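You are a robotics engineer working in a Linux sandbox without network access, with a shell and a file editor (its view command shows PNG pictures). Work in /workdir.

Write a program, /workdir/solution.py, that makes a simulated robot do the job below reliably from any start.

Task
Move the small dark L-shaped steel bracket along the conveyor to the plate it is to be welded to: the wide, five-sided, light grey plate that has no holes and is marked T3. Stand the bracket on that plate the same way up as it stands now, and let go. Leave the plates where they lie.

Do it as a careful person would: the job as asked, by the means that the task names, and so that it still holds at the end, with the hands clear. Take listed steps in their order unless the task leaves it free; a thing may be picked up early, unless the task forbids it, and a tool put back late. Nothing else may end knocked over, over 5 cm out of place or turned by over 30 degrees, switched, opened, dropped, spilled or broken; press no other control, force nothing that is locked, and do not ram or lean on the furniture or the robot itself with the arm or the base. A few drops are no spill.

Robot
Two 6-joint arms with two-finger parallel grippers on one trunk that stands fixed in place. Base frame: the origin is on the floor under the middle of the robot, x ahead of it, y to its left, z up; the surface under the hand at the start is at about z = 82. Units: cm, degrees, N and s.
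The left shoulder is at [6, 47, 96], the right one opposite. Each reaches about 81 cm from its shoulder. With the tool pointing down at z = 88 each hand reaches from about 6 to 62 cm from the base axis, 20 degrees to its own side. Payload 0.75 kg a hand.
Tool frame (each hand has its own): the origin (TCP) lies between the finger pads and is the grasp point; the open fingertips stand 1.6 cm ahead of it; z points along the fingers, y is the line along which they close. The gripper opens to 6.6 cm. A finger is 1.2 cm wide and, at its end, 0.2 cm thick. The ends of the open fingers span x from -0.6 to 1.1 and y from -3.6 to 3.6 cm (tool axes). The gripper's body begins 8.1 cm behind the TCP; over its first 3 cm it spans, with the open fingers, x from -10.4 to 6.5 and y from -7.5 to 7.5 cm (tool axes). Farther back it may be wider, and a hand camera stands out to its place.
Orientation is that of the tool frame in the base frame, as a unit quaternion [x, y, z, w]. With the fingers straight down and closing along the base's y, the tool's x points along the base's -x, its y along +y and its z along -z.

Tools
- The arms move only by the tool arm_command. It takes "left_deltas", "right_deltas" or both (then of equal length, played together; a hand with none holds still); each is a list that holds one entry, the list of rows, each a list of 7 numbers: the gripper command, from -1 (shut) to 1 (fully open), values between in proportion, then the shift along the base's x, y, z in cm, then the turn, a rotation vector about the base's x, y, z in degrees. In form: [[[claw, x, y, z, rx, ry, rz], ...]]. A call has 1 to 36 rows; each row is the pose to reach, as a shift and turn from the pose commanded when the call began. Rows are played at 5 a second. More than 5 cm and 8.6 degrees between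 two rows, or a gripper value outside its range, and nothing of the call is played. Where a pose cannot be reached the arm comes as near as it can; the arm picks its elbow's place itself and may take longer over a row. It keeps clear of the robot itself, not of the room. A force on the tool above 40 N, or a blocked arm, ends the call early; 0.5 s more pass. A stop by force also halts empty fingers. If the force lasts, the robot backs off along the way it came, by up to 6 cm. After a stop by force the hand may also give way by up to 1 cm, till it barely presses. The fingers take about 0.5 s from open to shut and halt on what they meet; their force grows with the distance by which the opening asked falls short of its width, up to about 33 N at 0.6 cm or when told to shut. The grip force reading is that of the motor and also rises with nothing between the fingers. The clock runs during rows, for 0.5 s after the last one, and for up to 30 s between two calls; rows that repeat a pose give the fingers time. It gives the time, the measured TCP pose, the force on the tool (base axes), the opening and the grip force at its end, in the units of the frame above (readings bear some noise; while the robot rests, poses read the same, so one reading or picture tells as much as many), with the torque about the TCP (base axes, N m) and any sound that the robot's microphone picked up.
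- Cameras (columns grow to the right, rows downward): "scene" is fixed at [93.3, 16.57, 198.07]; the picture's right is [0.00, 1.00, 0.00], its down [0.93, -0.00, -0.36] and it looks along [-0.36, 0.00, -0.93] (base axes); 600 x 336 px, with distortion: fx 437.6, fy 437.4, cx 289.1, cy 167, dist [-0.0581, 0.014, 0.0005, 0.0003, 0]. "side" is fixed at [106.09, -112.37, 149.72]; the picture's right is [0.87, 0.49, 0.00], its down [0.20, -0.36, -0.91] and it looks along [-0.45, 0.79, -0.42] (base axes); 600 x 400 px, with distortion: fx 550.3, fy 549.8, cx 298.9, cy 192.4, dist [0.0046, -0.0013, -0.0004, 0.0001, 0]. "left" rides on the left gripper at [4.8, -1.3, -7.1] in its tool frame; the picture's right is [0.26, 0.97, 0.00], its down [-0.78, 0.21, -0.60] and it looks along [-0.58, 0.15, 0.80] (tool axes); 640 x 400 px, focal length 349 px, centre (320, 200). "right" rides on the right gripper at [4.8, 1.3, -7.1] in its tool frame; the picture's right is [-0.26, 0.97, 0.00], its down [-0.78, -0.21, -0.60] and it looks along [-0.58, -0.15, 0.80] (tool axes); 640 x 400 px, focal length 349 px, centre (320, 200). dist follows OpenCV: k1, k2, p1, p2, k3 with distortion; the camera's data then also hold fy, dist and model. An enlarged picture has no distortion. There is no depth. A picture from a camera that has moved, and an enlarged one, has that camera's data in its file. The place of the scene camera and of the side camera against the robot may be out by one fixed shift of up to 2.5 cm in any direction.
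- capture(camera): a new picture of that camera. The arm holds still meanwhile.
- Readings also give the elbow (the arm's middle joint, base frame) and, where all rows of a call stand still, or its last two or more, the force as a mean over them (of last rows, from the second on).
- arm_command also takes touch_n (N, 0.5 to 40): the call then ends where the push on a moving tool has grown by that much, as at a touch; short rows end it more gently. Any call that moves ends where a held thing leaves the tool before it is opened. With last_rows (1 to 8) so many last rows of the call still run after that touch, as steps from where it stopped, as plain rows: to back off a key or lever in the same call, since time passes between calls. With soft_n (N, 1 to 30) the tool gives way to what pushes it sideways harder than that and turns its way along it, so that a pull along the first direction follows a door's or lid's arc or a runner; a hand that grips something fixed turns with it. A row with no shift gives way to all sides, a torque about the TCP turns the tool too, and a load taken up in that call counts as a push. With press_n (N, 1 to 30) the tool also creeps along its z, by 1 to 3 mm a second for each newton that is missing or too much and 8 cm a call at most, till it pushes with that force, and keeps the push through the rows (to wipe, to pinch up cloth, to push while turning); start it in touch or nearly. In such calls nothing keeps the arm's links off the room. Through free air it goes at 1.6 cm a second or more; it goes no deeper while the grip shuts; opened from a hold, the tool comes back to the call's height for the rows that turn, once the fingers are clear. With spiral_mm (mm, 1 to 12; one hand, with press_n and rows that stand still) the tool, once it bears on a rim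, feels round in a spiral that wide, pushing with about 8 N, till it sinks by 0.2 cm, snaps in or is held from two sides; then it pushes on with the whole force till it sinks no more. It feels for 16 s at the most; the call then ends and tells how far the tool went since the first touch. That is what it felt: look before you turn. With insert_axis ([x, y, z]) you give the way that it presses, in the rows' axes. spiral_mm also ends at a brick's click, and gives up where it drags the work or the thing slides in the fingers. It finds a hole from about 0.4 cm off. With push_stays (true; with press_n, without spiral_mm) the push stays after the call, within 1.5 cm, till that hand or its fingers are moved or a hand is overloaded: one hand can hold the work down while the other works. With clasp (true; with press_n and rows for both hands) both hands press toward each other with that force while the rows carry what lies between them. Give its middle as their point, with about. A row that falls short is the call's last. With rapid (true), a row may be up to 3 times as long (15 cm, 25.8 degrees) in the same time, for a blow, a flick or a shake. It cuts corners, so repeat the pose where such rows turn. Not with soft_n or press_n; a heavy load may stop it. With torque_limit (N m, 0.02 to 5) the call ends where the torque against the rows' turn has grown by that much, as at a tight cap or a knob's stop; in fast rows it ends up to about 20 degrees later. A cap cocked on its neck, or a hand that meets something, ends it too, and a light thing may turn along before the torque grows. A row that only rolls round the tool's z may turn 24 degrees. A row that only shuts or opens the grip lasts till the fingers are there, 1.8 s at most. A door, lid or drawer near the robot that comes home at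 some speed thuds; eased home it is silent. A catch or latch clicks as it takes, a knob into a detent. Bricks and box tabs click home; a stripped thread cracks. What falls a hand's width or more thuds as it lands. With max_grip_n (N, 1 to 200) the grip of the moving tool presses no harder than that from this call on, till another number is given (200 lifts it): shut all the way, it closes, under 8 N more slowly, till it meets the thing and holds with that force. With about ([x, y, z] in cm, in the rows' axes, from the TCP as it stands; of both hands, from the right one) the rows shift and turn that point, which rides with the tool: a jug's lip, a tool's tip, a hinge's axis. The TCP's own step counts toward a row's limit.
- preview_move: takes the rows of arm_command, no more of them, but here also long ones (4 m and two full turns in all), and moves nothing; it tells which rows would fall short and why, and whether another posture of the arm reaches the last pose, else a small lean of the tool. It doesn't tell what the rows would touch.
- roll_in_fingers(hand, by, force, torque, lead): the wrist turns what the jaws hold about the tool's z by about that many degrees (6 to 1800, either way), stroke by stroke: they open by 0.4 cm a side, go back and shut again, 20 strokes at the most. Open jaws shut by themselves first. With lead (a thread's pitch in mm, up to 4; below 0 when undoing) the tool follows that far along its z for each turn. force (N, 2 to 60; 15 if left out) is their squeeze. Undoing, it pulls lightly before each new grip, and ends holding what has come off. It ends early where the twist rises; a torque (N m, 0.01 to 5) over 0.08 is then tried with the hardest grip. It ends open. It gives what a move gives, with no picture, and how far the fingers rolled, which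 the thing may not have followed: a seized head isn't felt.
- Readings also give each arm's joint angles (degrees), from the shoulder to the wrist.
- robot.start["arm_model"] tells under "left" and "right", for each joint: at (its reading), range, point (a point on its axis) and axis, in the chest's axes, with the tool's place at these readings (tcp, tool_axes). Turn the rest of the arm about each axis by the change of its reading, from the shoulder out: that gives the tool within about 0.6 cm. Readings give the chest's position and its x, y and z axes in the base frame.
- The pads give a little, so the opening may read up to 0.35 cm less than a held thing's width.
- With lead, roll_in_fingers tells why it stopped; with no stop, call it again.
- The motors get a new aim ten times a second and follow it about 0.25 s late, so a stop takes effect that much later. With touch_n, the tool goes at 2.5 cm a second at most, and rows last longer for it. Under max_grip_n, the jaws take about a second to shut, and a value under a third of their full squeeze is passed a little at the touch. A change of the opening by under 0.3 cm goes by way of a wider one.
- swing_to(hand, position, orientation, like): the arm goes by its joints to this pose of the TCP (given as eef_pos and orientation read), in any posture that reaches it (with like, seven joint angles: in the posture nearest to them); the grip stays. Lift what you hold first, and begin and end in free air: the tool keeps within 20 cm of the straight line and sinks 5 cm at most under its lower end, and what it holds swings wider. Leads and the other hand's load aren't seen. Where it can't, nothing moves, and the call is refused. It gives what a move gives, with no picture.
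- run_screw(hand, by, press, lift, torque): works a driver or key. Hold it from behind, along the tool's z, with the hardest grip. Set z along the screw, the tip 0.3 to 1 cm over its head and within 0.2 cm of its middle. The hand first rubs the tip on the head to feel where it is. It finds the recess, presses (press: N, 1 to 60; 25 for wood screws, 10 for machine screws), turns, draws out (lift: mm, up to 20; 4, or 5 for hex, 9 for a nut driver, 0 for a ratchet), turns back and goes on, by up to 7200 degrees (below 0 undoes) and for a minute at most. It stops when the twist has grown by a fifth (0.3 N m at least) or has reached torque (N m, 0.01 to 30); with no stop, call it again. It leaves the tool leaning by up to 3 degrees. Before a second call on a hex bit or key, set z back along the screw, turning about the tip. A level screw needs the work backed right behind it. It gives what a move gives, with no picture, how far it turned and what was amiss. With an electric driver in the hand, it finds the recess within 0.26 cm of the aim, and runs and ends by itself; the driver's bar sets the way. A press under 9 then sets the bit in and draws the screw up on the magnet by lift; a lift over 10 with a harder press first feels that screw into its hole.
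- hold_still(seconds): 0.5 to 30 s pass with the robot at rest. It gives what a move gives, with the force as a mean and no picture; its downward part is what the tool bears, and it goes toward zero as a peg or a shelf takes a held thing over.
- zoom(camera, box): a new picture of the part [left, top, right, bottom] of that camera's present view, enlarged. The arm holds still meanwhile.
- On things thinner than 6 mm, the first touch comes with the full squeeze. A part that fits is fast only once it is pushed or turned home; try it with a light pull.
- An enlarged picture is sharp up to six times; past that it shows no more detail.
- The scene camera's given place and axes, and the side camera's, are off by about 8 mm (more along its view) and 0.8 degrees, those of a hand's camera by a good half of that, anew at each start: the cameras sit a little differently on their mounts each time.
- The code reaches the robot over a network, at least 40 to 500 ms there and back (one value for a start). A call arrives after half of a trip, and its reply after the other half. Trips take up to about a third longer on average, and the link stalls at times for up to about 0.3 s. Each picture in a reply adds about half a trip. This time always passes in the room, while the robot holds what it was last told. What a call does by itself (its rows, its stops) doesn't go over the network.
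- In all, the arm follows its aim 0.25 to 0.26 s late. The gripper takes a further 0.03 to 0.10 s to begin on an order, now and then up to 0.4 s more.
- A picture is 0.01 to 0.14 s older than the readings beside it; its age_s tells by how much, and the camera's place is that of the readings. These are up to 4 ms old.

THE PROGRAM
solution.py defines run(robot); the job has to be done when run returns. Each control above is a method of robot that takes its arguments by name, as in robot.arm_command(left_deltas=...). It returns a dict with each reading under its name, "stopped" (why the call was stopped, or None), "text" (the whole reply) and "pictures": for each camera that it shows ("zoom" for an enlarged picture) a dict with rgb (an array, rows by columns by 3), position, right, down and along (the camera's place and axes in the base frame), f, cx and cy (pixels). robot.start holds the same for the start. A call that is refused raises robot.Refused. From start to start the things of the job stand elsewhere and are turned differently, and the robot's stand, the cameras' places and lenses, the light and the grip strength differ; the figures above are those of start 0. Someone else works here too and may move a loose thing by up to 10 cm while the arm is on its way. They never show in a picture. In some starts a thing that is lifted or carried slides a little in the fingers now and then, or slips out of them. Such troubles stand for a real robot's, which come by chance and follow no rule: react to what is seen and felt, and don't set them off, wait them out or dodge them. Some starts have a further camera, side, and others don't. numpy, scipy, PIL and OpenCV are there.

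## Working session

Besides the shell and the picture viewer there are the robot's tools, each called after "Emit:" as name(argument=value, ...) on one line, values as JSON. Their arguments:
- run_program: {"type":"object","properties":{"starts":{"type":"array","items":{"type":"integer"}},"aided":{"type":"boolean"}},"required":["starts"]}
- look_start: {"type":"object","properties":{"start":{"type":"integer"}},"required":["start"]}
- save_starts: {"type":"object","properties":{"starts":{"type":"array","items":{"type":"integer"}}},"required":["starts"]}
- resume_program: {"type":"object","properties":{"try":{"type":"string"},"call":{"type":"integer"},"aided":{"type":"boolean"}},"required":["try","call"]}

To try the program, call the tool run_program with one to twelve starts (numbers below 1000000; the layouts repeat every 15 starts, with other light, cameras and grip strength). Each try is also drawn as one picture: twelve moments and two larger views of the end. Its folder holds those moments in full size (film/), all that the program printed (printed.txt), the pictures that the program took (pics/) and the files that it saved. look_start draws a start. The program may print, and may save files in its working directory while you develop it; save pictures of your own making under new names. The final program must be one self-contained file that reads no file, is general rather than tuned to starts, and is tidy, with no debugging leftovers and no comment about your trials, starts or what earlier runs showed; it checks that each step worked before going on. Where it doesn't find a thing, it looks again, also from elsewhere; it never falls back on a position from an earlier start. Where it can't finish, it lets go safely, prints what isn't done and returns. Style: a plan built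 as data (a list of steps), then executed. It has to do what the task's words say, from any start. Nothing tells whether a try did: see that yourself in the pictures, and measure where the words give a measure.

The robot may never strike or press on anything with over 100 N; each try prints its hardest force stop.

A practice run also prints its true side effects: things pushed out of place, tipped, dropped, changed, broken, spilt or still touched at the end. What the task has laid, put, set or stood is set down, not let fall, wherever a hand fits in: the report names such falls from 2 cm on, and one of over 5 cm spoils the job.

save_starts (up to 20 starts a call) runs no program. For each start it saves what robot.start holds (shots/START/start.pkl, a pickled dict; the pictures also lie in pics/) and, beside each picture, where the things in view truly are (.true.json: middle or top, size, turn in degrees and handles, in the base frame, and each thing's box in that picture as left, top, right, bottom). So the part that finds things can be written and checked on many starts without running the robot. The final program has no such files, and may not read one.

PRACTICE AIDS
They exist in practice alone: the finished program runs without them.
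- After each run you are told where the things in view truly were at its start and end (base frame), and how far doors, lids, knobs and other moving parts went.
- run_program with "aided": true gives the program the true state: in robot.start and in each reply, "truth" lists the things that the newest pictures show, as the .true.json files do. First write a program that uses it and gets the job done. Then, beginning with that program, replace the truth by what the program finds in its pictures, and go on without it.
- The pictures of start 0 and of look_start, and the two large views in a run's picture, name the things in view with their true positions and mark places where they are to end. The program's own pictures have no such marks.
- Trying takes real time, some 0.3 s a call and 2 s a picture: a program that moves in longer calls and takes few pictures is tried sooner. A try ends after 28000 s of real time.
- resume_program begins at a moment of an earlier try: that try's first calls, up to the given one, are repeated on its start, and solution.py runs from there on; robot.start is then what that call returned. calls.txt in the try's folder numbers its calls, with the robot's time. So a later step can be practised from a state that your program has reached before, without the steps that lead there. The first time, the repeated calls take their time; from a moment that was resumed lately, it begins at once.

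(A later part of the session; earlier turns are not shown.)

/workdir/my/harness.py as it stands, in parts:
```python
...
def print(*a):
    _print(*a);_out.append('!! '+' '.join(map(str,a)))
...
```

Emit:
run_program(starts=[100,101,102,103,104,105,106,107,108,109,110,111])

```text
start 100: the program ran to its end; ended at 147 s after 97 calls; force stops 0; side effects: none; picture: runs/019_start100/film.png
truly, at the start (base frame, cm): angle cleat middle [54.6, 11.7, 85.0], turned -17.0 degrees; corner tab plate middle [59.7, -25.5, 82.3], turned -49.0 degrees; wire brush middle [74.5, 62.1, 84.0], turned 180.0 degrees
truly, at the end (base frame, cm): angle cleat middle [56.8, -26.3, 85.6], turned -54.0 degrees; corner tab plate middle [59.7, -25.5, 82.3], turned -49.0 degrees; narrow bright flat bar middle [57.4, -71.4, 82.3], turned 126.0 degrees
Setback: could not look at the bracket from the left hand: the hand sees the bracket elsewhere
Done: the bracket stands on the plate and the hands are clear.

start 101: the program ran to its end; ended at 220 s after 147 calls; force stops 0; side effects: none; picture: runs/019_start101/film.png
truly, at the start (base frame, cm): angle cleat middle [51.6, 22.0, 85.0], turned -35.0 degrees; corner tab plate middle [59.7, -20.5, 82.3], turned -49.0 degrees; wire brush middle [74.5, 77.2, 84.0], turned 180.0 degrees
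truly, at the end (base frame, cm): angle cleat middle [58.0, -19.1, 85.6], turned -34.0 degrees; corner tab plate middle [59.7, -20.5, 82.3], turned -49.0 degrees; narrow bright flat bar middle [57.4, -66.4, 82.3], turned 126.0 degrees
Setback: could not look at the bracket from the left hand: the hand sees the bracket elsewhere
Setback: could not straddle its upright leg: the bracket is no longer under the hand
Done: the bracket stands on the plate and the hands are clear.

start 102: the program ran to its end; ended at 145 s after 104 calls; force stops 0; side effects: none; picture: runs/019_start102/film.png
truly, at the start (base frame, cm): angle cleat middle [48.0, 33.0, 85.0], turned -42.0 degrees; corner tab plate middle [59.7, -25.5, 82.3], turned -49.0 degrees
truly, at the end (base frame, cm): angle cleat middle [58.1, -27.2, 85.6], turned -47.0 degrees; corner tab plate middle [59.7, -25.5, 82.3], turned -49.0 degrees; narrow bright flat bar middle [57.4, -71.4, 82.3], turned 126.0 degrees
Setback: could not straddle its upright leg: the bracket is no longer under the hand
Done: the bracket stands on the plate and the hands are clear.

start 103: the program ran to its end; ended at 216 s after 136 calls; force stops 0; side effects: none; picture: runs/019_start103/film.png
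truly, at the start (base frame, cm): angle cleat middle [35.4, 26.9, 85.0], turned -113.0 degrees; corner tab plate middle [59.7, -25.5, 82.3], turned -49.0 degrees
truly, at the end (base frame, cm): angle cleat middle [57.6, -25.2, 85.6], turned -38.0 degrees; corner tab plate middle [59.7, -25.5, 82.3], turned -49.0 degrees; narrow bright flat bar middle [57.4, -71.4, 82.3], turned 126.0 degrees
Setback: could not look at the bracket from the right hand: the hand sees the bracket elsewhere
Done: the bracket stands on the plate and the hands are clear.

start 104: the program ran to its end; ended at 128 s after 87 calls; force stops 0; side effects: none; picture: runs/019_start104/film.png
truly, at the start (base frame, cm): angle cleat middle [39.5, 16.8, 85.0], turned -46.0 degrees; corner tab plate middle [59.7, -20.5, 82.3], turned -49.0 degrees
truly, at the end (base frame, cm): angle cleat middle [58.7, -20.2, 85.6], turned -47.0 degrees; corner tab plate middle [59.7, -20.5, 82.3], turned -49.0 degrees; narrow bright flat bar middle [57.4, -66.4, 82.3], turned 126.0 degrees
Done: the bracket stands on the plate and the hands are clear.

start 105: the program ran to its end; ended at 202 s after 121 calls; force stops 0; side effects: none; picture: runs/019_start105/film.png
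truly, at the start (base frame, cm): angle cleat middle [56.0, 7.6, 85.0], turned 38.0 degrees; corner tab plate middle [59.7, -25.5, 82.3], turned -49.0 degrees
truly, at the end (base frame, cm): angle cleat middle [57.8, -25.1, 85.6], turned -53.0 degrees; corner tab plate middle [59.7, -25.5, 82.3], turned -49.0 degrees; narrow bright flat bar middle [57.4, -71.4, 82.3], turned 126.0 degrees
Setback: could not lift it: the bracket has slid to the fingertips
Done: the bracket stands on the plate and the hands are clear.

start 106: the program ran to its end; ended at 126 s after 87 calls; force stops 0; side effects: none; picture: runs/019_start106/film.png
truly, at the start (base frame, cm): angle cleat middle [39.3, 20.7, 85.0], turned 70.0 degrees; corner tab plate middle [59.7, -25.5, 82.3], turned -49.0 degrees
truly, at the end (base frame, cm): angle cleat middle [58.4, -25.5, 85.6], turned -48.0 degrees; corner tab plate middle [59.7, -25.5, 82.3], turned -49.0 degrees; narrow bright flat bar middle [57.4, -71.4, 82.3], turned 126.0 degrees
Done: the bracket stands on the plate and the hands are clear.

start 107: the program ran to its end; ended at 251 s after 150 calls; force stops 0; side effects: none; picture: runs/019_start107/film.png
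truly, at the start (base frame, cm): angle cleat middle [55.2, 4.4, 85.0], turned 8.0 degrees; corner tab plate middle [64.7, -25.5, 82.3], turned -49.0 degrees
truly, at the end (base frame, cm): angle cleat middle [62.3, -25.1, 85.6], turned -39.0 degrees; corner tab plate middle [64.7, -25.5, 82.3], turned -49.0 degrees; narrow bright flat bar middle [62.4, -71.4, 82.3], turned 126.0 degrees
Setback: could not straddle its upright leg: the bracket is no longer under the hand
Setback: could not carry it: the bracket slipped out of the fingers
Done: the bracket stands on the plate and the hands are clear.

start 108: the program ran to its end; ended at 190 s after 117 calls; force stops 0; side effects: none; picture: runs/019_start108/film.png
truly, at the start (base frame, cm): angle cleat middle [42.3, 19.4, 85.0], turned 23.0 degrees; corner tab plate middle [64.7, -25.5, 82.3], turned -49.0 degrees
truly, at the end (base frame, cm): angle cleat middle [62.8, -25.2, 85.6], turned -42.0 degrees; corner tab plate middle [64.7, -25.5, 82.3], turned -49.0 degrees; narrow bright flat bar middle [62.4, -71.4, 82.3], turned 126.0 degrees
Setback: could not carry it: the bracket has slid to the fingertips
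Done: the bracket stands on the plate and the hands are clear.

start 109: the program ran to its end; ended at 161 s after 116 calls; force stops 0; side effects: none; picture: runs/019_start109/film.png
truly, at the start (base frame, cm): angle cleat middle [36.8, 21.1, 85.0], turned -56.0 degrees; corner tab plate middle [59.7, -25.5, 82.3], turned -49.0 degrees
truly, at the end (base frame, cm): angle cleat middle [58.0, -26.7, 85.6], turned -53.0 degrees; corner tab plate middle [59.7, -25.5, 82.3], turned -49.0 degrees; narrow bright flat bar middle [57.4, -71.4, 82.3], turned 126.0 degrees
Setback: could not carry it: the bracket has slid to the fingertips
Done: the bracket stands on the plate and the hands are clear.

start 110: the program ran to its end; ended at 220 s after 128 calls; force stops 0; side effects: none; picture: runs/019_start110/film.png
truly, at the start (base frame, cm): angle cleat middle [37.5, 15.5, 85.0], turned -80.0 degrees; corner tab plate middle [59.7, -25.5, 82.3], turned -49.0 degrees
truly, at the end (base frame, cm): angle cleat middle [57.3, -24.5, 85.6], turned -50.0 degrees; corner tab plate middle [59.7, -25.5, 82.3], turned -49.0 degrees; narrow bright flat bar middle [57.4, -71.4, 82.3], turned 126.0 degrees
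Setback: could not straddle its upright leg: the bracket is no longer under the hand
Setback: could not lift it: the bracket has slid to the fingertips
Done: the bracket stands on the plate and the hands are clear.

start 111: the program ran to its end; ended at 131 s after 90 calls; force stops 0; side effects: none; picture: runs/019_start111/film.png
truly, at the start (base frame, cm): angle cleat middle [58.7, 28.4, 85.0], turned 59.0 degrees; corner tab plate middle [59.7, -20.5, 82.3], turned -49.0 degrees
truly, at the end (base frame, cm): angle cleat middle [57.7, -18.6, 85.6], turned -37.0 degrees; corner tab plate middle [59.7, -20.5, 82.3], turned -49.0 degrees; narrow bright flat bar middle [57.4, -66.4, 82.3], turned 126.0 degrees
Done: the bracket stands on the plate and the hands are clear.
```

View /workdir/runs/019_start107/film.png

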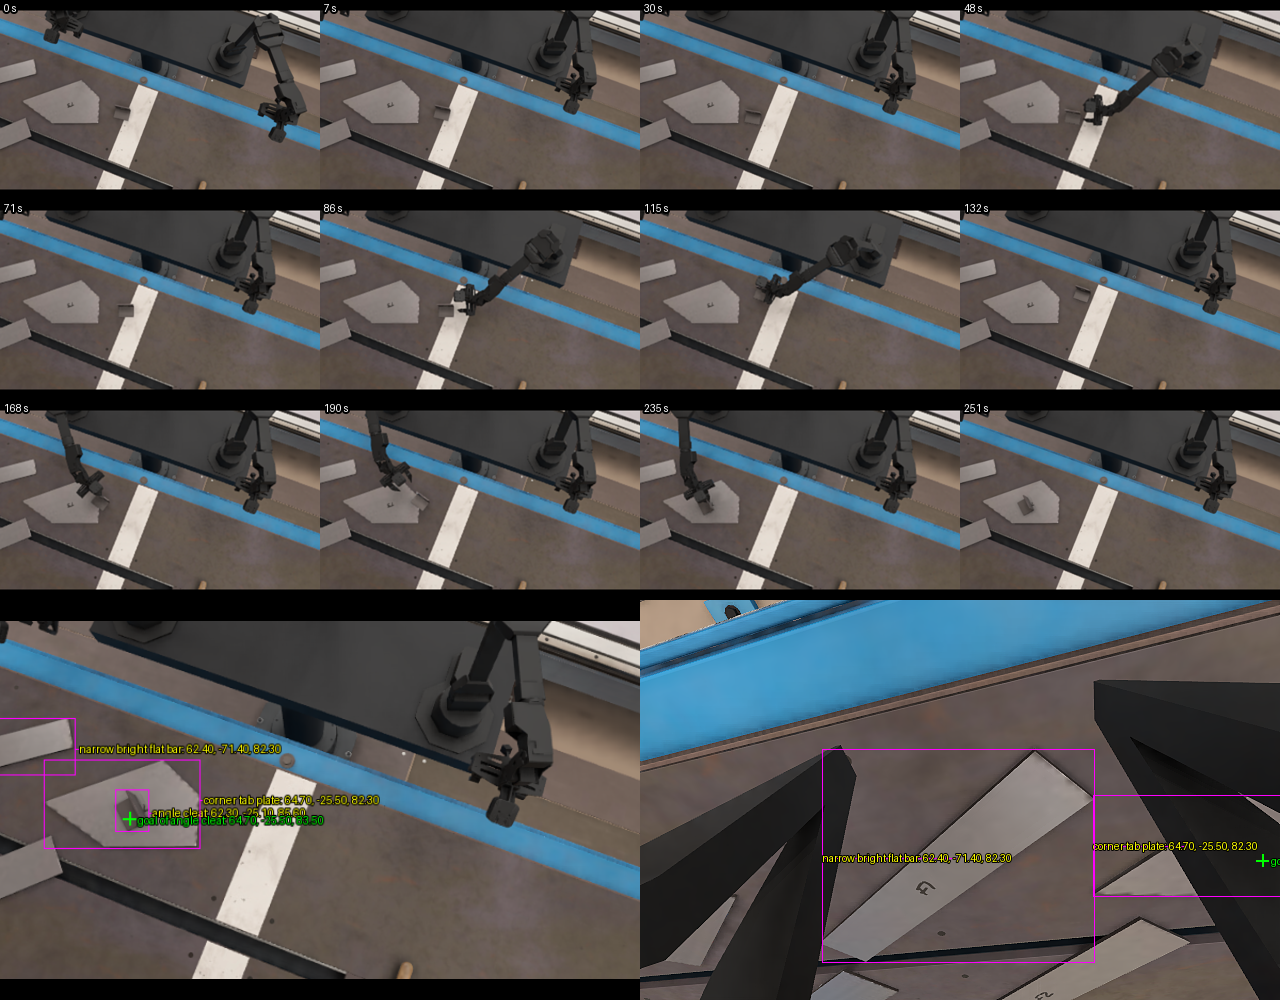

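```bash
cd /workdir && ls runs/019_start107 runs/019_start107/film && ls runs/019_start107/pics | tail -8 && cat runs/019_start107/calls.txt | cut -c1-160 | sed -n 1,160p
```

```text
runs/019_start107:
calls.txt
film
film.png
pics
printed.txt
solution.py

runs/019_start107/film:
00_0s.png
01_7s.png
02_30s.png
03_48s.png
04_71s.png
05_86s.png
06_115s.png
07_132s.png
08_168s.png
09_190s.png
10_235s.png
11_251s.png
161_scene.json
161_scene.png
177_scene.json
177_scene.png
178_scene.json
178_scene.png
179_zoom.json
179_zoom.png
1 2.1 s arm_command
2 5.7 s arm_command
3 5.9 s capture
4 6.3 s capture
5 7.1 s capture
6 8.8 s zoom
7 14.9 s arm_command
8 16.9 s arm_command
9 17.1 s capture
10 19.7 s arm_command
11 20.0 s capture
12 22.4 s arm_command
13 24.6 s arm_command
14 29.7 s arm_command
15 30.0 s capture
16 30.7 s capture
17 31.1 s zoom
18 37.2 s arm_command
19 39.2 s arm_command
20 39.5 s capture
21 42.3 s arm_command
22 42.5 s capture
23 45.1 s arm_command
24 45.4 s capture
25 47.9 s arm_command
26 48.2 s capture
27 51.0 s arm_command
28 52.5 s arm_command
29 52.8 s capture
30 54.8 s arm_command
31 55.0 s capture
32 58.6 s arm_command
33 61.0 s arm_command
34 64.0 s arm_command
35 66.2 s arm_command
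36 71.3 s arm_command
37 71.6 s capture
38 72.2 s capture
39 72.7 s zoom
40 78.5 s arm_command
41 80.5 s arm_command
42 80.7 s capture
43 83.1 s arm_command
44 83.4 s capture
45 86.0 s arm_command
46 86.3 s capture
47 88.7 s arm_command
48 89.0 s capture
49 91.6 s arm_command
50 93.2 s arm_command
51 93.4 s capture
52 95.5 s arm_command
53 95.7 s capture
54 97.9 s arm_command
55 99.7 s arm_command
56 100.0 s capture
57 101.8 s arm_command
58 102.1 s capture
59 104.5 s arm_command
60 104.8 s capture
61 106.8 s arm_command
62 107.0 s capture
63 107.5 s capture
64 109.9 s arm_command
65 111.5 s arm_command
66 113.1 s arm_command
67 114.6 s arm_command
68 116.4 s arm_command
69 118.0 s arm_command
70 120.5 s arm_command
71 123.4 s arm_command
72 125.8 s arm_command
73 131.6 s arm_command
74 131.8 s capture
75 132.5 s capture
76 132.9 s zoom
77 139.0 s arm_command
78 141.0 s arm_command
79 141.3 s capture
80 143.5 s arm_command
81 143.8 s capture
82 146.2 s arm_command
83 146.5 s capture
84 148.9 s arm_command
85 149.1 s capture
86 151.8 s arm_command
87 153.5 s arm_command
88 153.8 s capture
89 155.8 s arm_command
90 156.0 s capture
91 158.2 s arm_command
92 160.0 s arm_command
93 160.3 s capture
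94 162.1 s arm_command
95 162.3 s capture
96 164.9 s arm_command
97 165.2 s capture
98 167.8 s arm_command
99 169.6 s arm_command
100 171.7 s arm_command
101 174.1 s arm_command
102 179.4 s arm_command
103 179.7 s capture
104 180.4 s capture
105 180.8 s zoom
106 182.8 s zoom
107 188.5 s arm_command
108 190.5 s arm_command
109 190.8 s capture
110 193.0 s arm_command
111 193.3 s capture
112 195.6 s arm_command
113 195.9 s capture
114 198.3 s arm_command
115 198.5 s capture
116 201.2 s arm_command
117 202.8 s arm_command
118 203.1 s capture
119 205.1 s arm_command
120 205.4 s capture
121 207.5 s arm_command
122 209.5 s arm_command
123 209.7 s capture
124 211.6 s arm_command
125 211.9 s capture
126 213.7 s arm_command
127 213.9 s capture
128 216.6 s arm_command
129 216.8 s capture
130 219.4 s arm_command
131 219.6 s capture
132 222.4 s arm_command
133 222.7 s capture
134 223.2 s capture
135 225.3 s arm_command
136 227.1 s arm_command
137 228.7 s arm_command
138 230.3 s arm_command
139 231.8 s arm_command
140 233.4 s arm_command
141 235.0 s arm_command
142 236.5 s arm_command
143 238.1 s arm_command
144 239.7 s arm_command
145 242.5 s arm_command
146 244.8 s arm_command
147 249.4 s arm_command
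148 249.7 s capture
149 250.3 s capture
150 250.8 s zoom
```

```bash
cd /workdir && cat > my/ends.py <<'E'
import sys,glob,os
from PIL import Image,ImageDraw
run=sys.argv[1]
ds=sorted(glob.glob(f'runs/{run}_start*'))
W=220
sheet=Image.new('RGB',(W*6,W*((len(ds)+2)//3)))
for i,d in enumerate(ds):
    z=sorted(glob.glob(d+'/pics/*_zoom.png'))
    for k,f in enumerate((z[0],z[-1])):
        im=Image.open(f).convert('RGB').resize((W,W))
        ImageDraw.Draw(im).text((3,3),d.split('start')[1]+(' first' if k==0 else ' last'),fill=(255,255,0))
        sheet.paste(im,(W*(2*(i%3)+k),W*(i//3)))
sheet.save(f'my/ends_{run}.png')
E
python3 my/ends.py 019
```

```text
(no output)
```

View /workdir/my/ends_019.png

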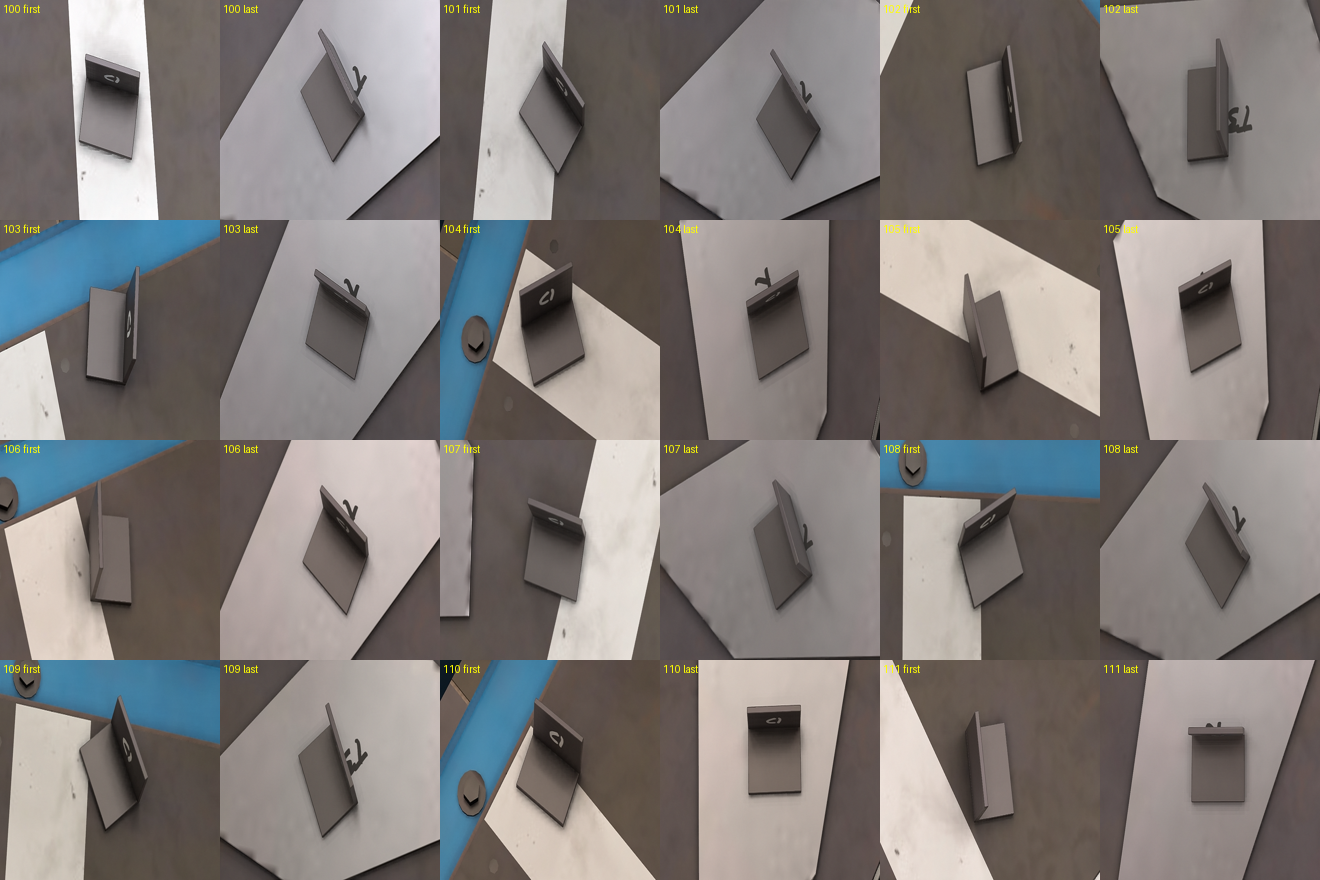

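Emit:
run_program(starts=[112,113,114,2015,3116,4217,5318,6419,7520,8621,9722,10823])

```text
start 112: the program ran to its end; ended at 205 s after 129 calls; force stops 0; side effects: none; picture: runs/020_start112/film.png
truly, at the start (base frame, cm): angle cleat middle [39.5, 20.9, 85.0], turned -159.0 degrees; corner tab plate middle [59.7, -30.5, 82.3], turned -49.0 degrees
truly, at the end (base frame, cm): angle cleat middle [58.1, -30.6, 85.6], turned 118.0 degrees; corner tab plate middle [59.7, -30.5, 82.3], turned -49.0 degrees; narrow bright flat bar middle [57.4, -76.4, 82.3], turned 126.0 degrees
Setback: could not straddle its upright leg: the bracket is no longer under the hand
Setback: could not carry it: the bracket has slid to the fingertips
Done: the bracket stands on the plate and the hands are clear.

start 113: the program ran to its end; ended at 255 s after 147 calls; force stops 0; side effects: none; picture: runs/020_start113/film.png
truly, at the start (base frame, cm): angle cleat middle [45.2, 33.6, 85.0], turned 37.0 degrees; corner tab plate middle [59.7, -25.5, 82.3], turned -49.0 degrees
truly, at the end (base frame, cm): angle cleat middle [56.9, -25.2, 85.6], turned -44.0 degrees; corner tab plate middle [59.7, -25.5, 82.3], turned -49.0 degrees; narrow bright flat bar middle [57.4, -71.4, 82.3], turned 126.0 degrees
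Setback: could not straddle its upright leg: the fingers did not come to the middle of the upright leg
Setback: could not carry it: the bracket has shifted in the fingers
Done: the bracket stands on the plate and the hands are clear.

start 114: the program ran to its end; ended at 184 s after 106 calls; force stops 0; side effects: none; picture: runs/020_start114/film.png
truly, at the start (base frame, cm): angle cleat middle [36.9, 14.3, 85.0], turned -49.0 degrees; corner tab plate middle [59.7, -30.5, 82.3], turned -49.0 degrees
truly, at the end (base frame, cm): angle cleat middle [57.6, -29.9, 85.6], turned -50.0 degrees; corner tab plate middle [59.7, -30.5, 82.3], turned -49.0 degrees; narrow bright flat bar middle [57.4, -76.4, 82.3], turned 126.0 degrees
Setback: could not straddle its upright leg: the bracket is no longer under the hand
Done: the bracket stands on the plate and the hands are clear.

start 2015: the program ran to its end; ended at 131 s after 85 calls; force stops 0; side effects: none; picture: runs/020_start2015/film.png
truly, at the start (base frame, cm): angle cleat middle [37.5, 15.5, 85.0], turned -80.0 degrees; corner tab plate middle [59.7, -25.5, 82.3], turned -49.0 degrees
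truly, at the end (base frame, cm): angle cleat middle [57.1, -24.4, 85.6], turned -50.0 degrees; corner tab plate middle [59.7, -25.5, 82.3], turned -49.0 degrees; narrow bright flat bar middle [57.4, -71.4, 82.3], turned 126.0 degrees
Done: the bracket stands on the plate and the hands are clear.

start 3116: the program ran to its end; ended at 166 s after 116 calls; force stops 0; side effects: none; picture: runs/020_start3116/film.png
truly, at the start (base frame, cm): angle cleat middle [51.6, 22.0, 85.0], turned -35.0 degrees; corner tab plate middle [59.7, -20.5, 82.3], turned -49.0 degrees
truly, at the end (base frame, cm): angle cleat middle [56.9, -19.7, 85.6], turned -34.0 degrees; corner tab plate middle [59.7, -20.5, 82.3], turned -49.0 degrees; narrow bright flat bar middle [57.4, -66.4, 82.3], turned 126.0 degrees
Setback: could not lift it: the bracket has slid to the fingertips
Done: the bracket stands on the plate and the hands are clear.

start 4217: the program ran to its end; ended at 193 s after 116 calls; force stops 0; side effects: none; picture: runs/020_start4217/film.png
truly, at the start (base frame, cm): angle cleat middle [55.2, 4.4, 85.0], turned 8.0 degrees; corner tab plate middle [64.7, -25.5, 82.3], turned -49.0 degrees
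truly, at the end (base frame, cm): angle cleat middle [61.3, -23.5, 85.6], turned -40.0 degrees; corner tab plate middle [64.7, -25.5, 82.3], turned -49.0 degrees; narrow bright flat bar middle [62.4, -71.4, 82.3], turned 126.0 degrees
Setback: could not carry it: stopped in row 8 (right hand): the held thing left the tool; the commanded pose is now the measured one
Done: the bracket stands on the plate and the hands are clear.

start 5318: the program ran to its end; ended at 257 s after 153 calls; force stops 0; side effects: none; picture: runs/020_start5318/film.png
truly, at the start (base frame, cm): angle cleat middle [45.2, 33.6, 85.0], turned 38.0 degrees; corner tab plate middle [59.7, -25.5, 82.3], turned -49.0 degrees
truly, at the end (base frame, cm): angle cleat middle [56.9, -25.5, 85.6], turned -35.0 degrees; corner tab plate middle [59.7, -25.5, 82.3], turned -49.0 degrees; narrow bright flat bar middle [57.4, -71.4, 82.3], turned 126.0 degrees
Setback: could not carry it: the bracket has slid to the fingertips
Setback: could not carry it: the bracket has slid to the fingertips
Done: the bracket stands on the plate and the hands are clear.

start 6419: the program ran to its end; ended at 181 s after 97 calls; force stops 0; side effects: none; picture: runs/020_start6419/film.png
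truly, at the start (base frame, cm): angle cleat middle [39.5, 16.8, 85.0], turned -46.0 degrees; corner tab plate middle [59.7, -20.5, 82.3], turned -49.0 degrees
truly, at the end (base frame, cm): angle cleat middle [57.8, -21.3, 85.6], turned -38.0 degrees; corner tab plate middle [59.7, -20.5, 82.3], turned -49.0 degrees; narrow bright flat bar middle [57.4, -66.4, 82.3], turned 126.0 degrees
Setback: could not straddle its upright leg: the bracket is no longer under the hand
Done: the bracket stands on the plate and the hands are clear.

start 7520: the program ran to its end; ended at 177 s after 116 calls; force stops 0; side effects: none; picture: runs/020_start7520/film.png
truly, at the start (base frame, cm): angle cleat middle [37.5, 15.5, 85.0], turned -80.0 degrees; corner tab plate middle [59.7, -25.5, 82.3], turned -49.0 degrees
truly, at the end (base frame, cm): angle cleat middle [57.4, -24.9, 85.6], turned -49.0 degrees; corner tab plate middle [59.7, -25.5, 82.3], turned -49.0 degrees; narrow bright flat bar middle [57.4, -71.4, 82.3], turned 126.0 degrees
Setback: could not lift it: the bracket has slid to the fingertips
Done: the bracket stands on the plate and the hands are clear.

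start 8621: the program ran to its end; ended at 148 s after 91 calls; force stops 0; side effects: none; picture: runs/020_start8621/film.png
truly, at the start (base frame, cm): angle cleat middle [51.6, 22.0, 85.0], turned -35.0 degrees; corner tab plate middle [59.7, -20.5, 82.3], turned -49.0 degrees; wire brush middle [74.5, 77.2, 84.0], turned 180.0 degrees
truly, at the end (base frame, cm): angle cleat middle [57.8, -19.7, 85.6], turned -33.0 degrees; corner tab plate middle [59.7, -20.5, 82.3], turned -49.0 degrees; narrow bright flat bar middle [57.4, -66.4, 82.3], turned 126.0 degrees
Done: the bracket stands on the plate and the hands are clear.

start 9722: the program ran to its end; ended at 140 s after 89 calls; force stops 0; side effects: none; picture: runs/020_start9722/film.png
truly, at the start (base frame, cm): angle cleat middle [55.2, 4.4, 85.0], turned 8.0 degrees; corner tab plate middle [64.7, -25.5, 82.3], turned -49.0 degrees
truly, at the end (base frame, cm): angle cleat middle [62.4, -26.2, 85.6], turned -49.0 degrees; corner tab plate middle [64.7, -25.5, 82.3], turned -49.0 degrees; narrow bright flat bar middle [62.4, -71.4, 82.3], turned 126.0 degrees
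Done: the bracket stands on the plate and the hands are clear.

start 10823: the program ran to its end; ended at 165 s after 92 calls; force stops 0; side effects: none; picture: runs/020_start10823/film.png
truly, at the start (base frame, cm): angle cleat middle [45.2, 33.6, 85.0], turned 38.0 degrees; corner tab plate middle [59.7, -25.5, 82.3], turned -49.0 degrees
truly, at the end (base frame, cm): angle cleat middle [57.2, -24.9, 85.6], turned -46.0 degrees; corner tab plate middle [59.7, -25.5, 82.3], turned -49.0 degrees; narrow bright flat bar middle [57.4, -71.4, 82.3], turned 126.0 degrees
Done: the bracket stands on the plate and the hands are clear.
```

```bash
cd /workdir && python3 my/ends.py 020 && cat > my/sheet.py <<'E'
import sys,glob
from PIL import Image,ImageDraw
d=sys.argv[1]; a=int(sys.argv[2]); b=int(sys.argv[3])
fs=[f for f in sorted(glob.glob(f'runs/{d}/pics/*.png')) if a<=int(f.split('/')[-1][:3])<=b]
W,H=400,250
n=4
sheet=Image.new('RGB',(W*n,H*((len(fs)+n-1)//n)))
for i,f in enumerate(fs):
    im=Image.open(f).convert('RGB').resize((W,H)); ImageDraw.Draw(im).text((3,3),f.split('/')[-1],fill=(255,255,0))
    sheet.paste(im,(W*(i%n),H*(i//n)))
sheet.save('my/sheet.png'); print(len(fs))
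E
ls runs/020_start113/pics/*.png | xargs -n1 basename | tr '\n' ' '; python3 my/sheet.py 020_start113 1 85
```

```text
000_left.png 000_right.png 000_scene.png 000_side.png 004_scene.png 005_scene.png 006_scene.png 007_zoom.png 011_left.png 014_left.png 016_left.png 019_left.png 022_left.png 028_scene.png 029_scene.png 030_zoom.png 034_left.png 037_left.png 039_left.png 042_left.png 046_left.png 048_left.png 052_left.png 054_left.png 057_left.png 060_left.png 062_left.png 081_scene.png 082_scene.png 083_zoom.png 084_zoom.png 085_zoom.png 089_left.png 091_left.png 094_left.png 096_left.png 100_left.png 102_left.png 105_left.png 108_left.png 110_left.png 111_scene.png 124_scene.png 125_scene.png 126_zoom.png 129_right.png 132_right.png 134_right.png 136_right.png 140_right.png 142_right.png 145_right.png 148_right.png 150_right.png 152_right.png 154_right.png 156_right.png 159_right.png 160_scene.png 175_scene.png 176_scene.png 177_zoom.png 28
```

View /workdir/runs/020_start113/film.png

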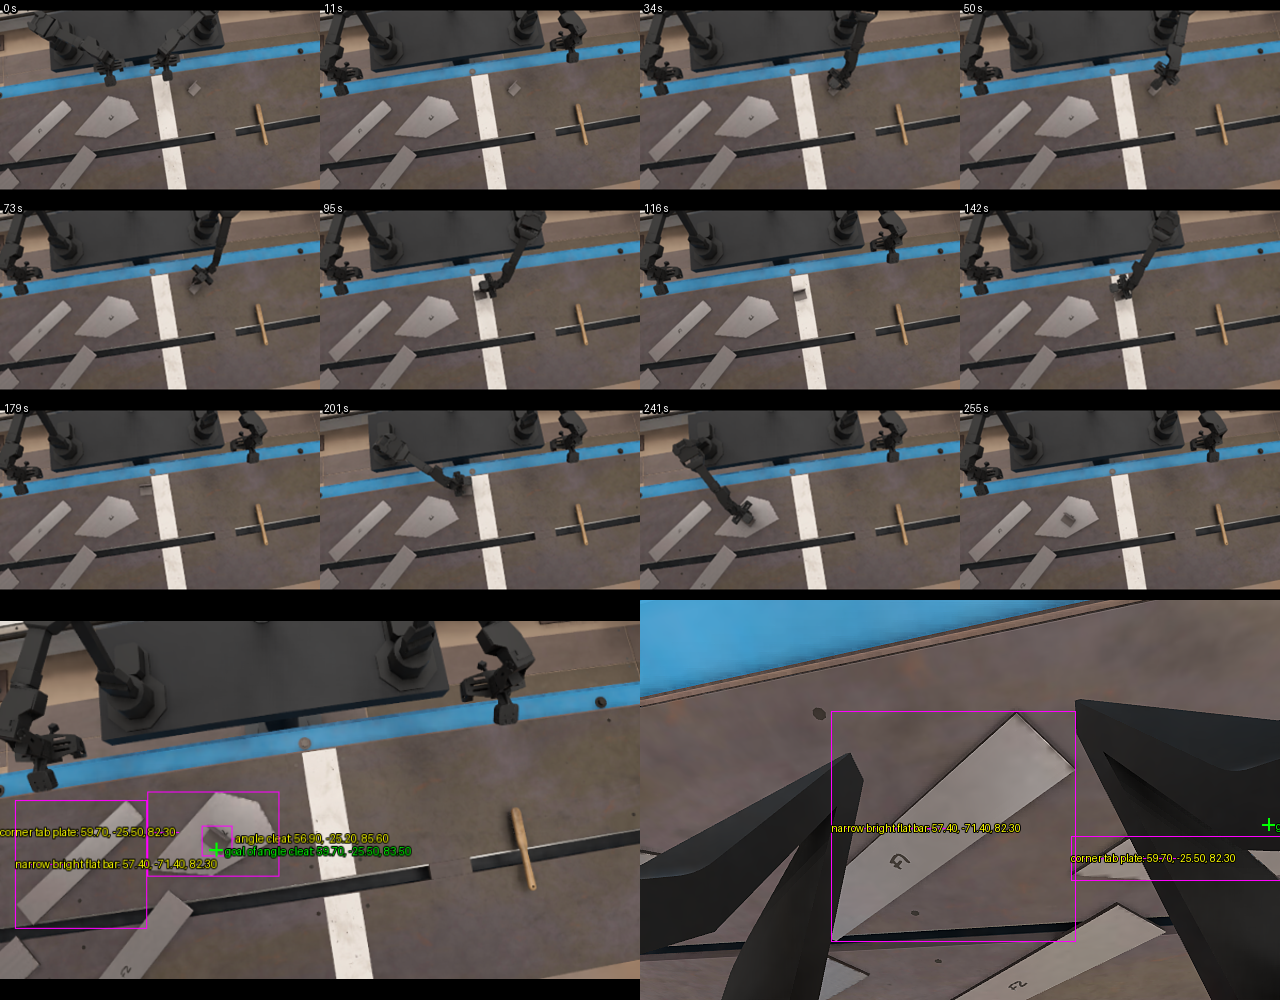

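View /workdir/my/sheet.png

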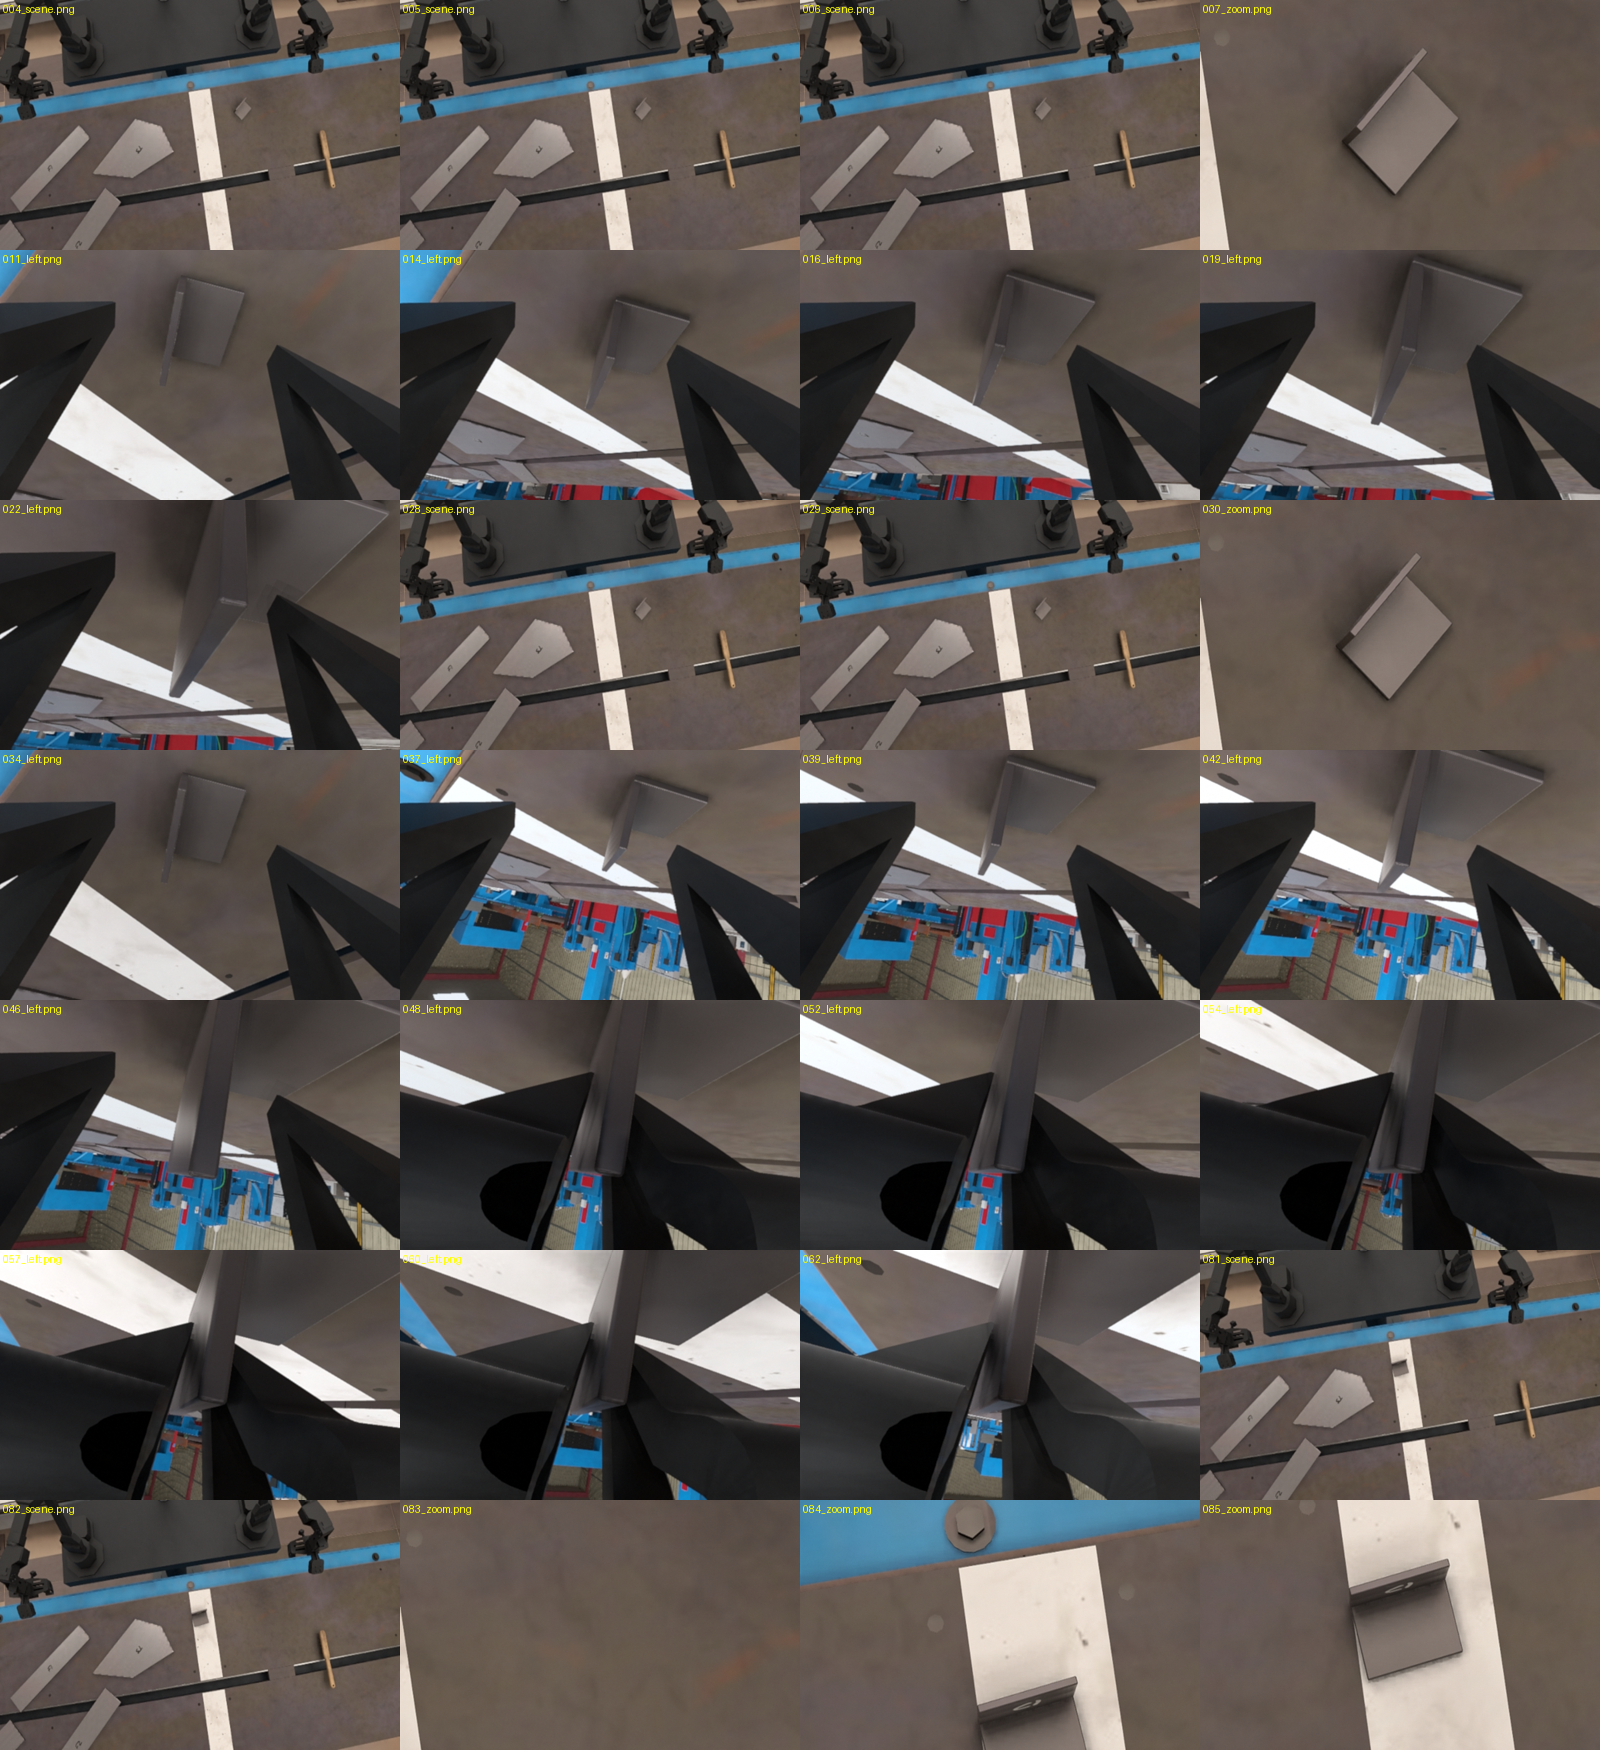

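Emit:
run_program(starts=[30000,30001,30002,30003,30004,30005,30006,30007,30008,30009,30010,30011])

```text
start 30000: the program ran to its end; ended at 126 s after 90 calls; force stops 0; side effects: none; picture: runs/021_start30000/film.png
truly, at the start (base frame, cm): angle cleat middle [56.0, 7.6, 85.0], turned 38.0 degrees; corner tab plate middle [59.7, -25.5, 82.3], turned -49.0 degrees; wire brush middle [74.5, 50.5, 84.0], turned 180.0 degrees
truly, at the end (base frame, cm): angle cleat middle [58.1, -25.8, 85.6], turned -54.0 degrees; corner tab plate middle [59.7, -25.5, 82.3], turned -49.0 degrees; narrow bright flat bar middle [57.4, -71.4, 82.3], turned 126.0 degrees
Done: the bracket stands on the plate and the hands are clear.

start 30001: the program ran to its end; ended at 205 s after 127 calls; force stops 0; side effects: none; picture: runs/021_start30001/film.png
truly, at the start (base frame, cm): angle cleat middle [39.3, 20.7, 85.0], turned 70.0 degrees; corner tab plate middle [59.7, -25.5, 82.3], turned -49.0 degrees
truly, at the end (base frame, cm): angle cleat middle [57.4, -25.2, 85.6], turned -45.0 degrees; corner tab plate middle [59.7, -25.5, 82.3], turned -49.0 degrees; narrow bright flat bar middle [57.4, -71.4, 82.3], turned 126.0 degrees
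Setback: could not straddle its upright leg: the bracket is no longer under the hand
Setback: could not lift it: the bracket has slid to the fingertips
Done: the bracket stands on the plate and the hands are clear.

start 30002: the program ran to its end; ended at 157 s after 87 calls; force stops 0; side effects: none; picture: runs/021_start30002/film.png
truly, at the start (base frame, cm): angle cleat middle [55.2, 4.4, 85.0], turned 8.0 degrees; corner tab plate middle [64.7, -25.5, 82.3], turned -49.0 degrees
truly, at the end (base frame, cm): angle cleat middle [60.3, -21.2, 85.6], turned -40.0 degrees; corner tab plate middle [64.7, -25.5, 82.3], turned -49.0 degrees; narrow bright flat bar middle [62.4, -71.4, 82.3], turned 126.0 degrees
Done: the bracket stands on the plate and the hands are clear.

start 30003: the program ran to its end; ended at 165 s after 88 calls; force stops 0; side effects: none; picture: runs/021_start30003/film.png
truly, at the start (base frame, cm): angle cleat middle [42.3, 19.4, 85.0], turned 23.0 degrees; corner tab plate middle [64.7, -25.5, 82.3], turned -49.0 degrees
truly, at the end (base frame, cm): angle cleat middle [63.0, -25.7, 85.6], turned -51.0 degrees; corner tab plate middle [64.7, -25.5, 82.3], turned -49.0 degrees; narrow bright flat bar middle [62.4, -71.4, 82.3], turned 126.0 degrees
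Done: the bracket stands on the plate and the hands are clear.

start 30004: the program ran to its end; ended at 302 s after 174 calls; force stops 0; side effects: none; picture: runs/021_start30004/film.png
truly, at the start (base frame, cm): angle cleat middle [36.8, 21.1, 85.0], turned -56.0 degrees; corner tab plate middle [59.7, -25.5, 82.3], turned -49.0 degrees
truly, at the end (base frame, cm): angle cleat middle [58.1, -26.4, 85.6], turned -43.0 degrees; corner tab plate middle [59.7, -25.5, 82.3], turned -49.0 degrees; narrow bright flat bar middle [57.4, -71.4, 82.3], turned 126.0 degrees
Setback: could not look at the bracket from the left hand: the hand sees the bracket elsewhere
Setback: could not straddle its upright leg: the bracket is no longer under the hand
Setback: could not carry it: the bracket has slid to the fingertips
Setback: could not lift it: the bracket has slid to the fingertips
Done: the bracket stands on the plate and the hands are clear.

start 30005: the program ran to its end; ended at 241 s after 133 calls; force stops 0; side effects: none; picture: runs/021_start30005/film.png
truly, at the start (base frame, cm): angle cleat middle [37.5, 15.5, 85.0], turned -80.0 degrees; corner tab plate middle [59.7, -25.5, 82.3], turned -49.0 degrees
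truly, at the end (base frame, cm): angle cleat middle [57.0, -25.4, 85.6], turned -51.0 degrees; corner tab plate middle [59.7, -25.5, 82.3], turned -49.0 degrees; narrow bright flat bar middle [57.4, -71.4, 82.3], turned 126.0 degrees
Setback: could not straddle its upright leg: the bracket is no longer under the hand
Done: the bracket stands on the plate and the hands are clear.

start 30006: the program ran to its end; ended at 129 s after 95 calls; force stops 0; side effects: none; picture: runs/021_start30006/film.png
truly, at the start (base frame, cm): angle cleat middle [58.7, 28.4, 85.0], turned 59.0 degrees; corner tab plate middle [59.7, -20.5, 82.3], turned -49.0 degrees
truly, at the end (base frame, cm): angle cleat middle [58.2, -19.1, 85.6], turned -28.0 degrees; corner tab plate middle [59.7, -20.5, 82.3], turned -49.0 degrees; narrow bright flat bar middle [57.4, -66.4, 82.3], turned 126.0 degrees
Done: the bracket stands on the plate and the hands are clear.

start 30007: the program ran to its end; ended at 138 s after 91 calls; force stops 0; side effects: none; picture: runs/021_start30007/film.png
truly, at the start (base frame, cm): angle cleat middle [39.5, 20.9, 85.0], turned -159.0 degrees; corner tab plate middle [59.7, -30.5, 82.3], turned -49.0 degrees
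truly, at the end (base frame, cm): angle cleat middle [59.3, -30.7, 85.6], turned -51.0 degrees; corner tab plate middle [59.7, -30.5, 82.3], turned -49.0 degrees; narrow bright flat bar middle [57.4, -76.4, 82.3], turned 126.0 degrees
Done: the bracket stands on the plate and the hands are clear.

start 30008: the program ran to its end; ended at 175 s after 103 calls; force stops 0; side effects: none; picture: runs/021_start30008/film.png
truly, at the start (base frame, cm): angle cleat middle [45.2, 33.6, 85.0], turned 37.0 degrees; corner tab plate middle [59.7, -25.5, 82.3], turned -49.0 degrees
truly, at the end (base frame, cm): angle cleat middle [58.3, -25.4, 85.6], turned -36.0 degrees; corner tab plate middle [59.7, -25.5, 82.3], turned -49.0 degrees; narrow bright flat bar middle [57.4, -71.4, 82.3], turned 126.0 degrees
Setback: could not straddle its upright leg: the bracket is no longer under the hand
Done: the bracket stands on the plate and the hands are clear.

start 30009: the program ran to its end; ended at 193 s after 105 calls; force stops 0; side effects: none; picture: runs/021_start30009/film.png
truly, at the start (base frame, cm): angle cleat middle [36.9, 14.3, 85.0], turned -49.0 degrees; corner tab plate middle [59.7, -30.5, 82.3], turned -49.0 degrees
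truly, at the end (base frame, cm): angle cleat middle [58.7, -31.5, 85.6], turned -49.0 degrees; corner tab plate middle [59.7, -30.5, 82.3], turned -49.0 degrees; narrow bright flat bar middle [57.4, -76.4, 82.3], turned 126.0 degrees
Setback: could not look at the bracket from the left hand: the hand sees the bracket elsewhere
Setback: could not straddle its upright leg: the bracket is no longer under the hand
Done: the bracket stands on the plate and the hands are clear.

start 30010: the program ran to its end; ended at 218 s after 123 calls; force stops 0; side effects: none; picture: runs/021_start30010/film.png
truly, at the start (base frame, cm): angle cleat middle [54.6, 11.7, 85.0], turned -17.0 degrees; corner tab plate middle [59.7, -25.5, 82.3], turned -49.0 degrees; wire brush middle [74.5, 62.1, 84.0], turned 180.0 degrees
truly, at the end (base frame, cm): angle cleat middle [56.9, -25.6, 85.6], turned -54.0 degrees; corner tab plate middle [59.7, -25.5, 82.3], turned -49.0 degrees; narrow bright flat bar middle [57.4, -71.4, 82.3], turned 126.0 degrees
Setback: could not straddle its upright leg: the bracket is no longer under the hand
Done: the bracket stands on the plate and the hands are clear.

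start 30011: the program ran to its end; ended at 213 s after 139 calls; force stops 0; side effects: none; picture: runs/021_start30011/film.png
truly, at the start (base frame, cm): angle cleat middle [51.6, 22.0, 85.0], turned -35.0 degrees; corner tab plate middle [59.7, -20.5, 82.3], turned -49.0 degrees; wire brush middle [74.5, 77.2, 84.0], turned 180.0 degrees
truly, at the end (base frame, cm): angle cleat middle [57.7, -19.9, 85.6], turned -33.0 degrees; corner tab plate middle [59.7, -20.5, 82.3], turned -49.0 degrees; narrow bright flat bar middle [57.4, -66.4, 82.3], turned 126.0 degrees
Setback: could not carry it: the bracket has slid to the fingertips
Setback: could not look at the bracket from the right hand: the hand sees the bracket elsewhere
Setback: could not look at the bracket from the right hand: the hand sees the bracket elsewhere
Done: the bracket stands on the plate and the hands are clear.
```

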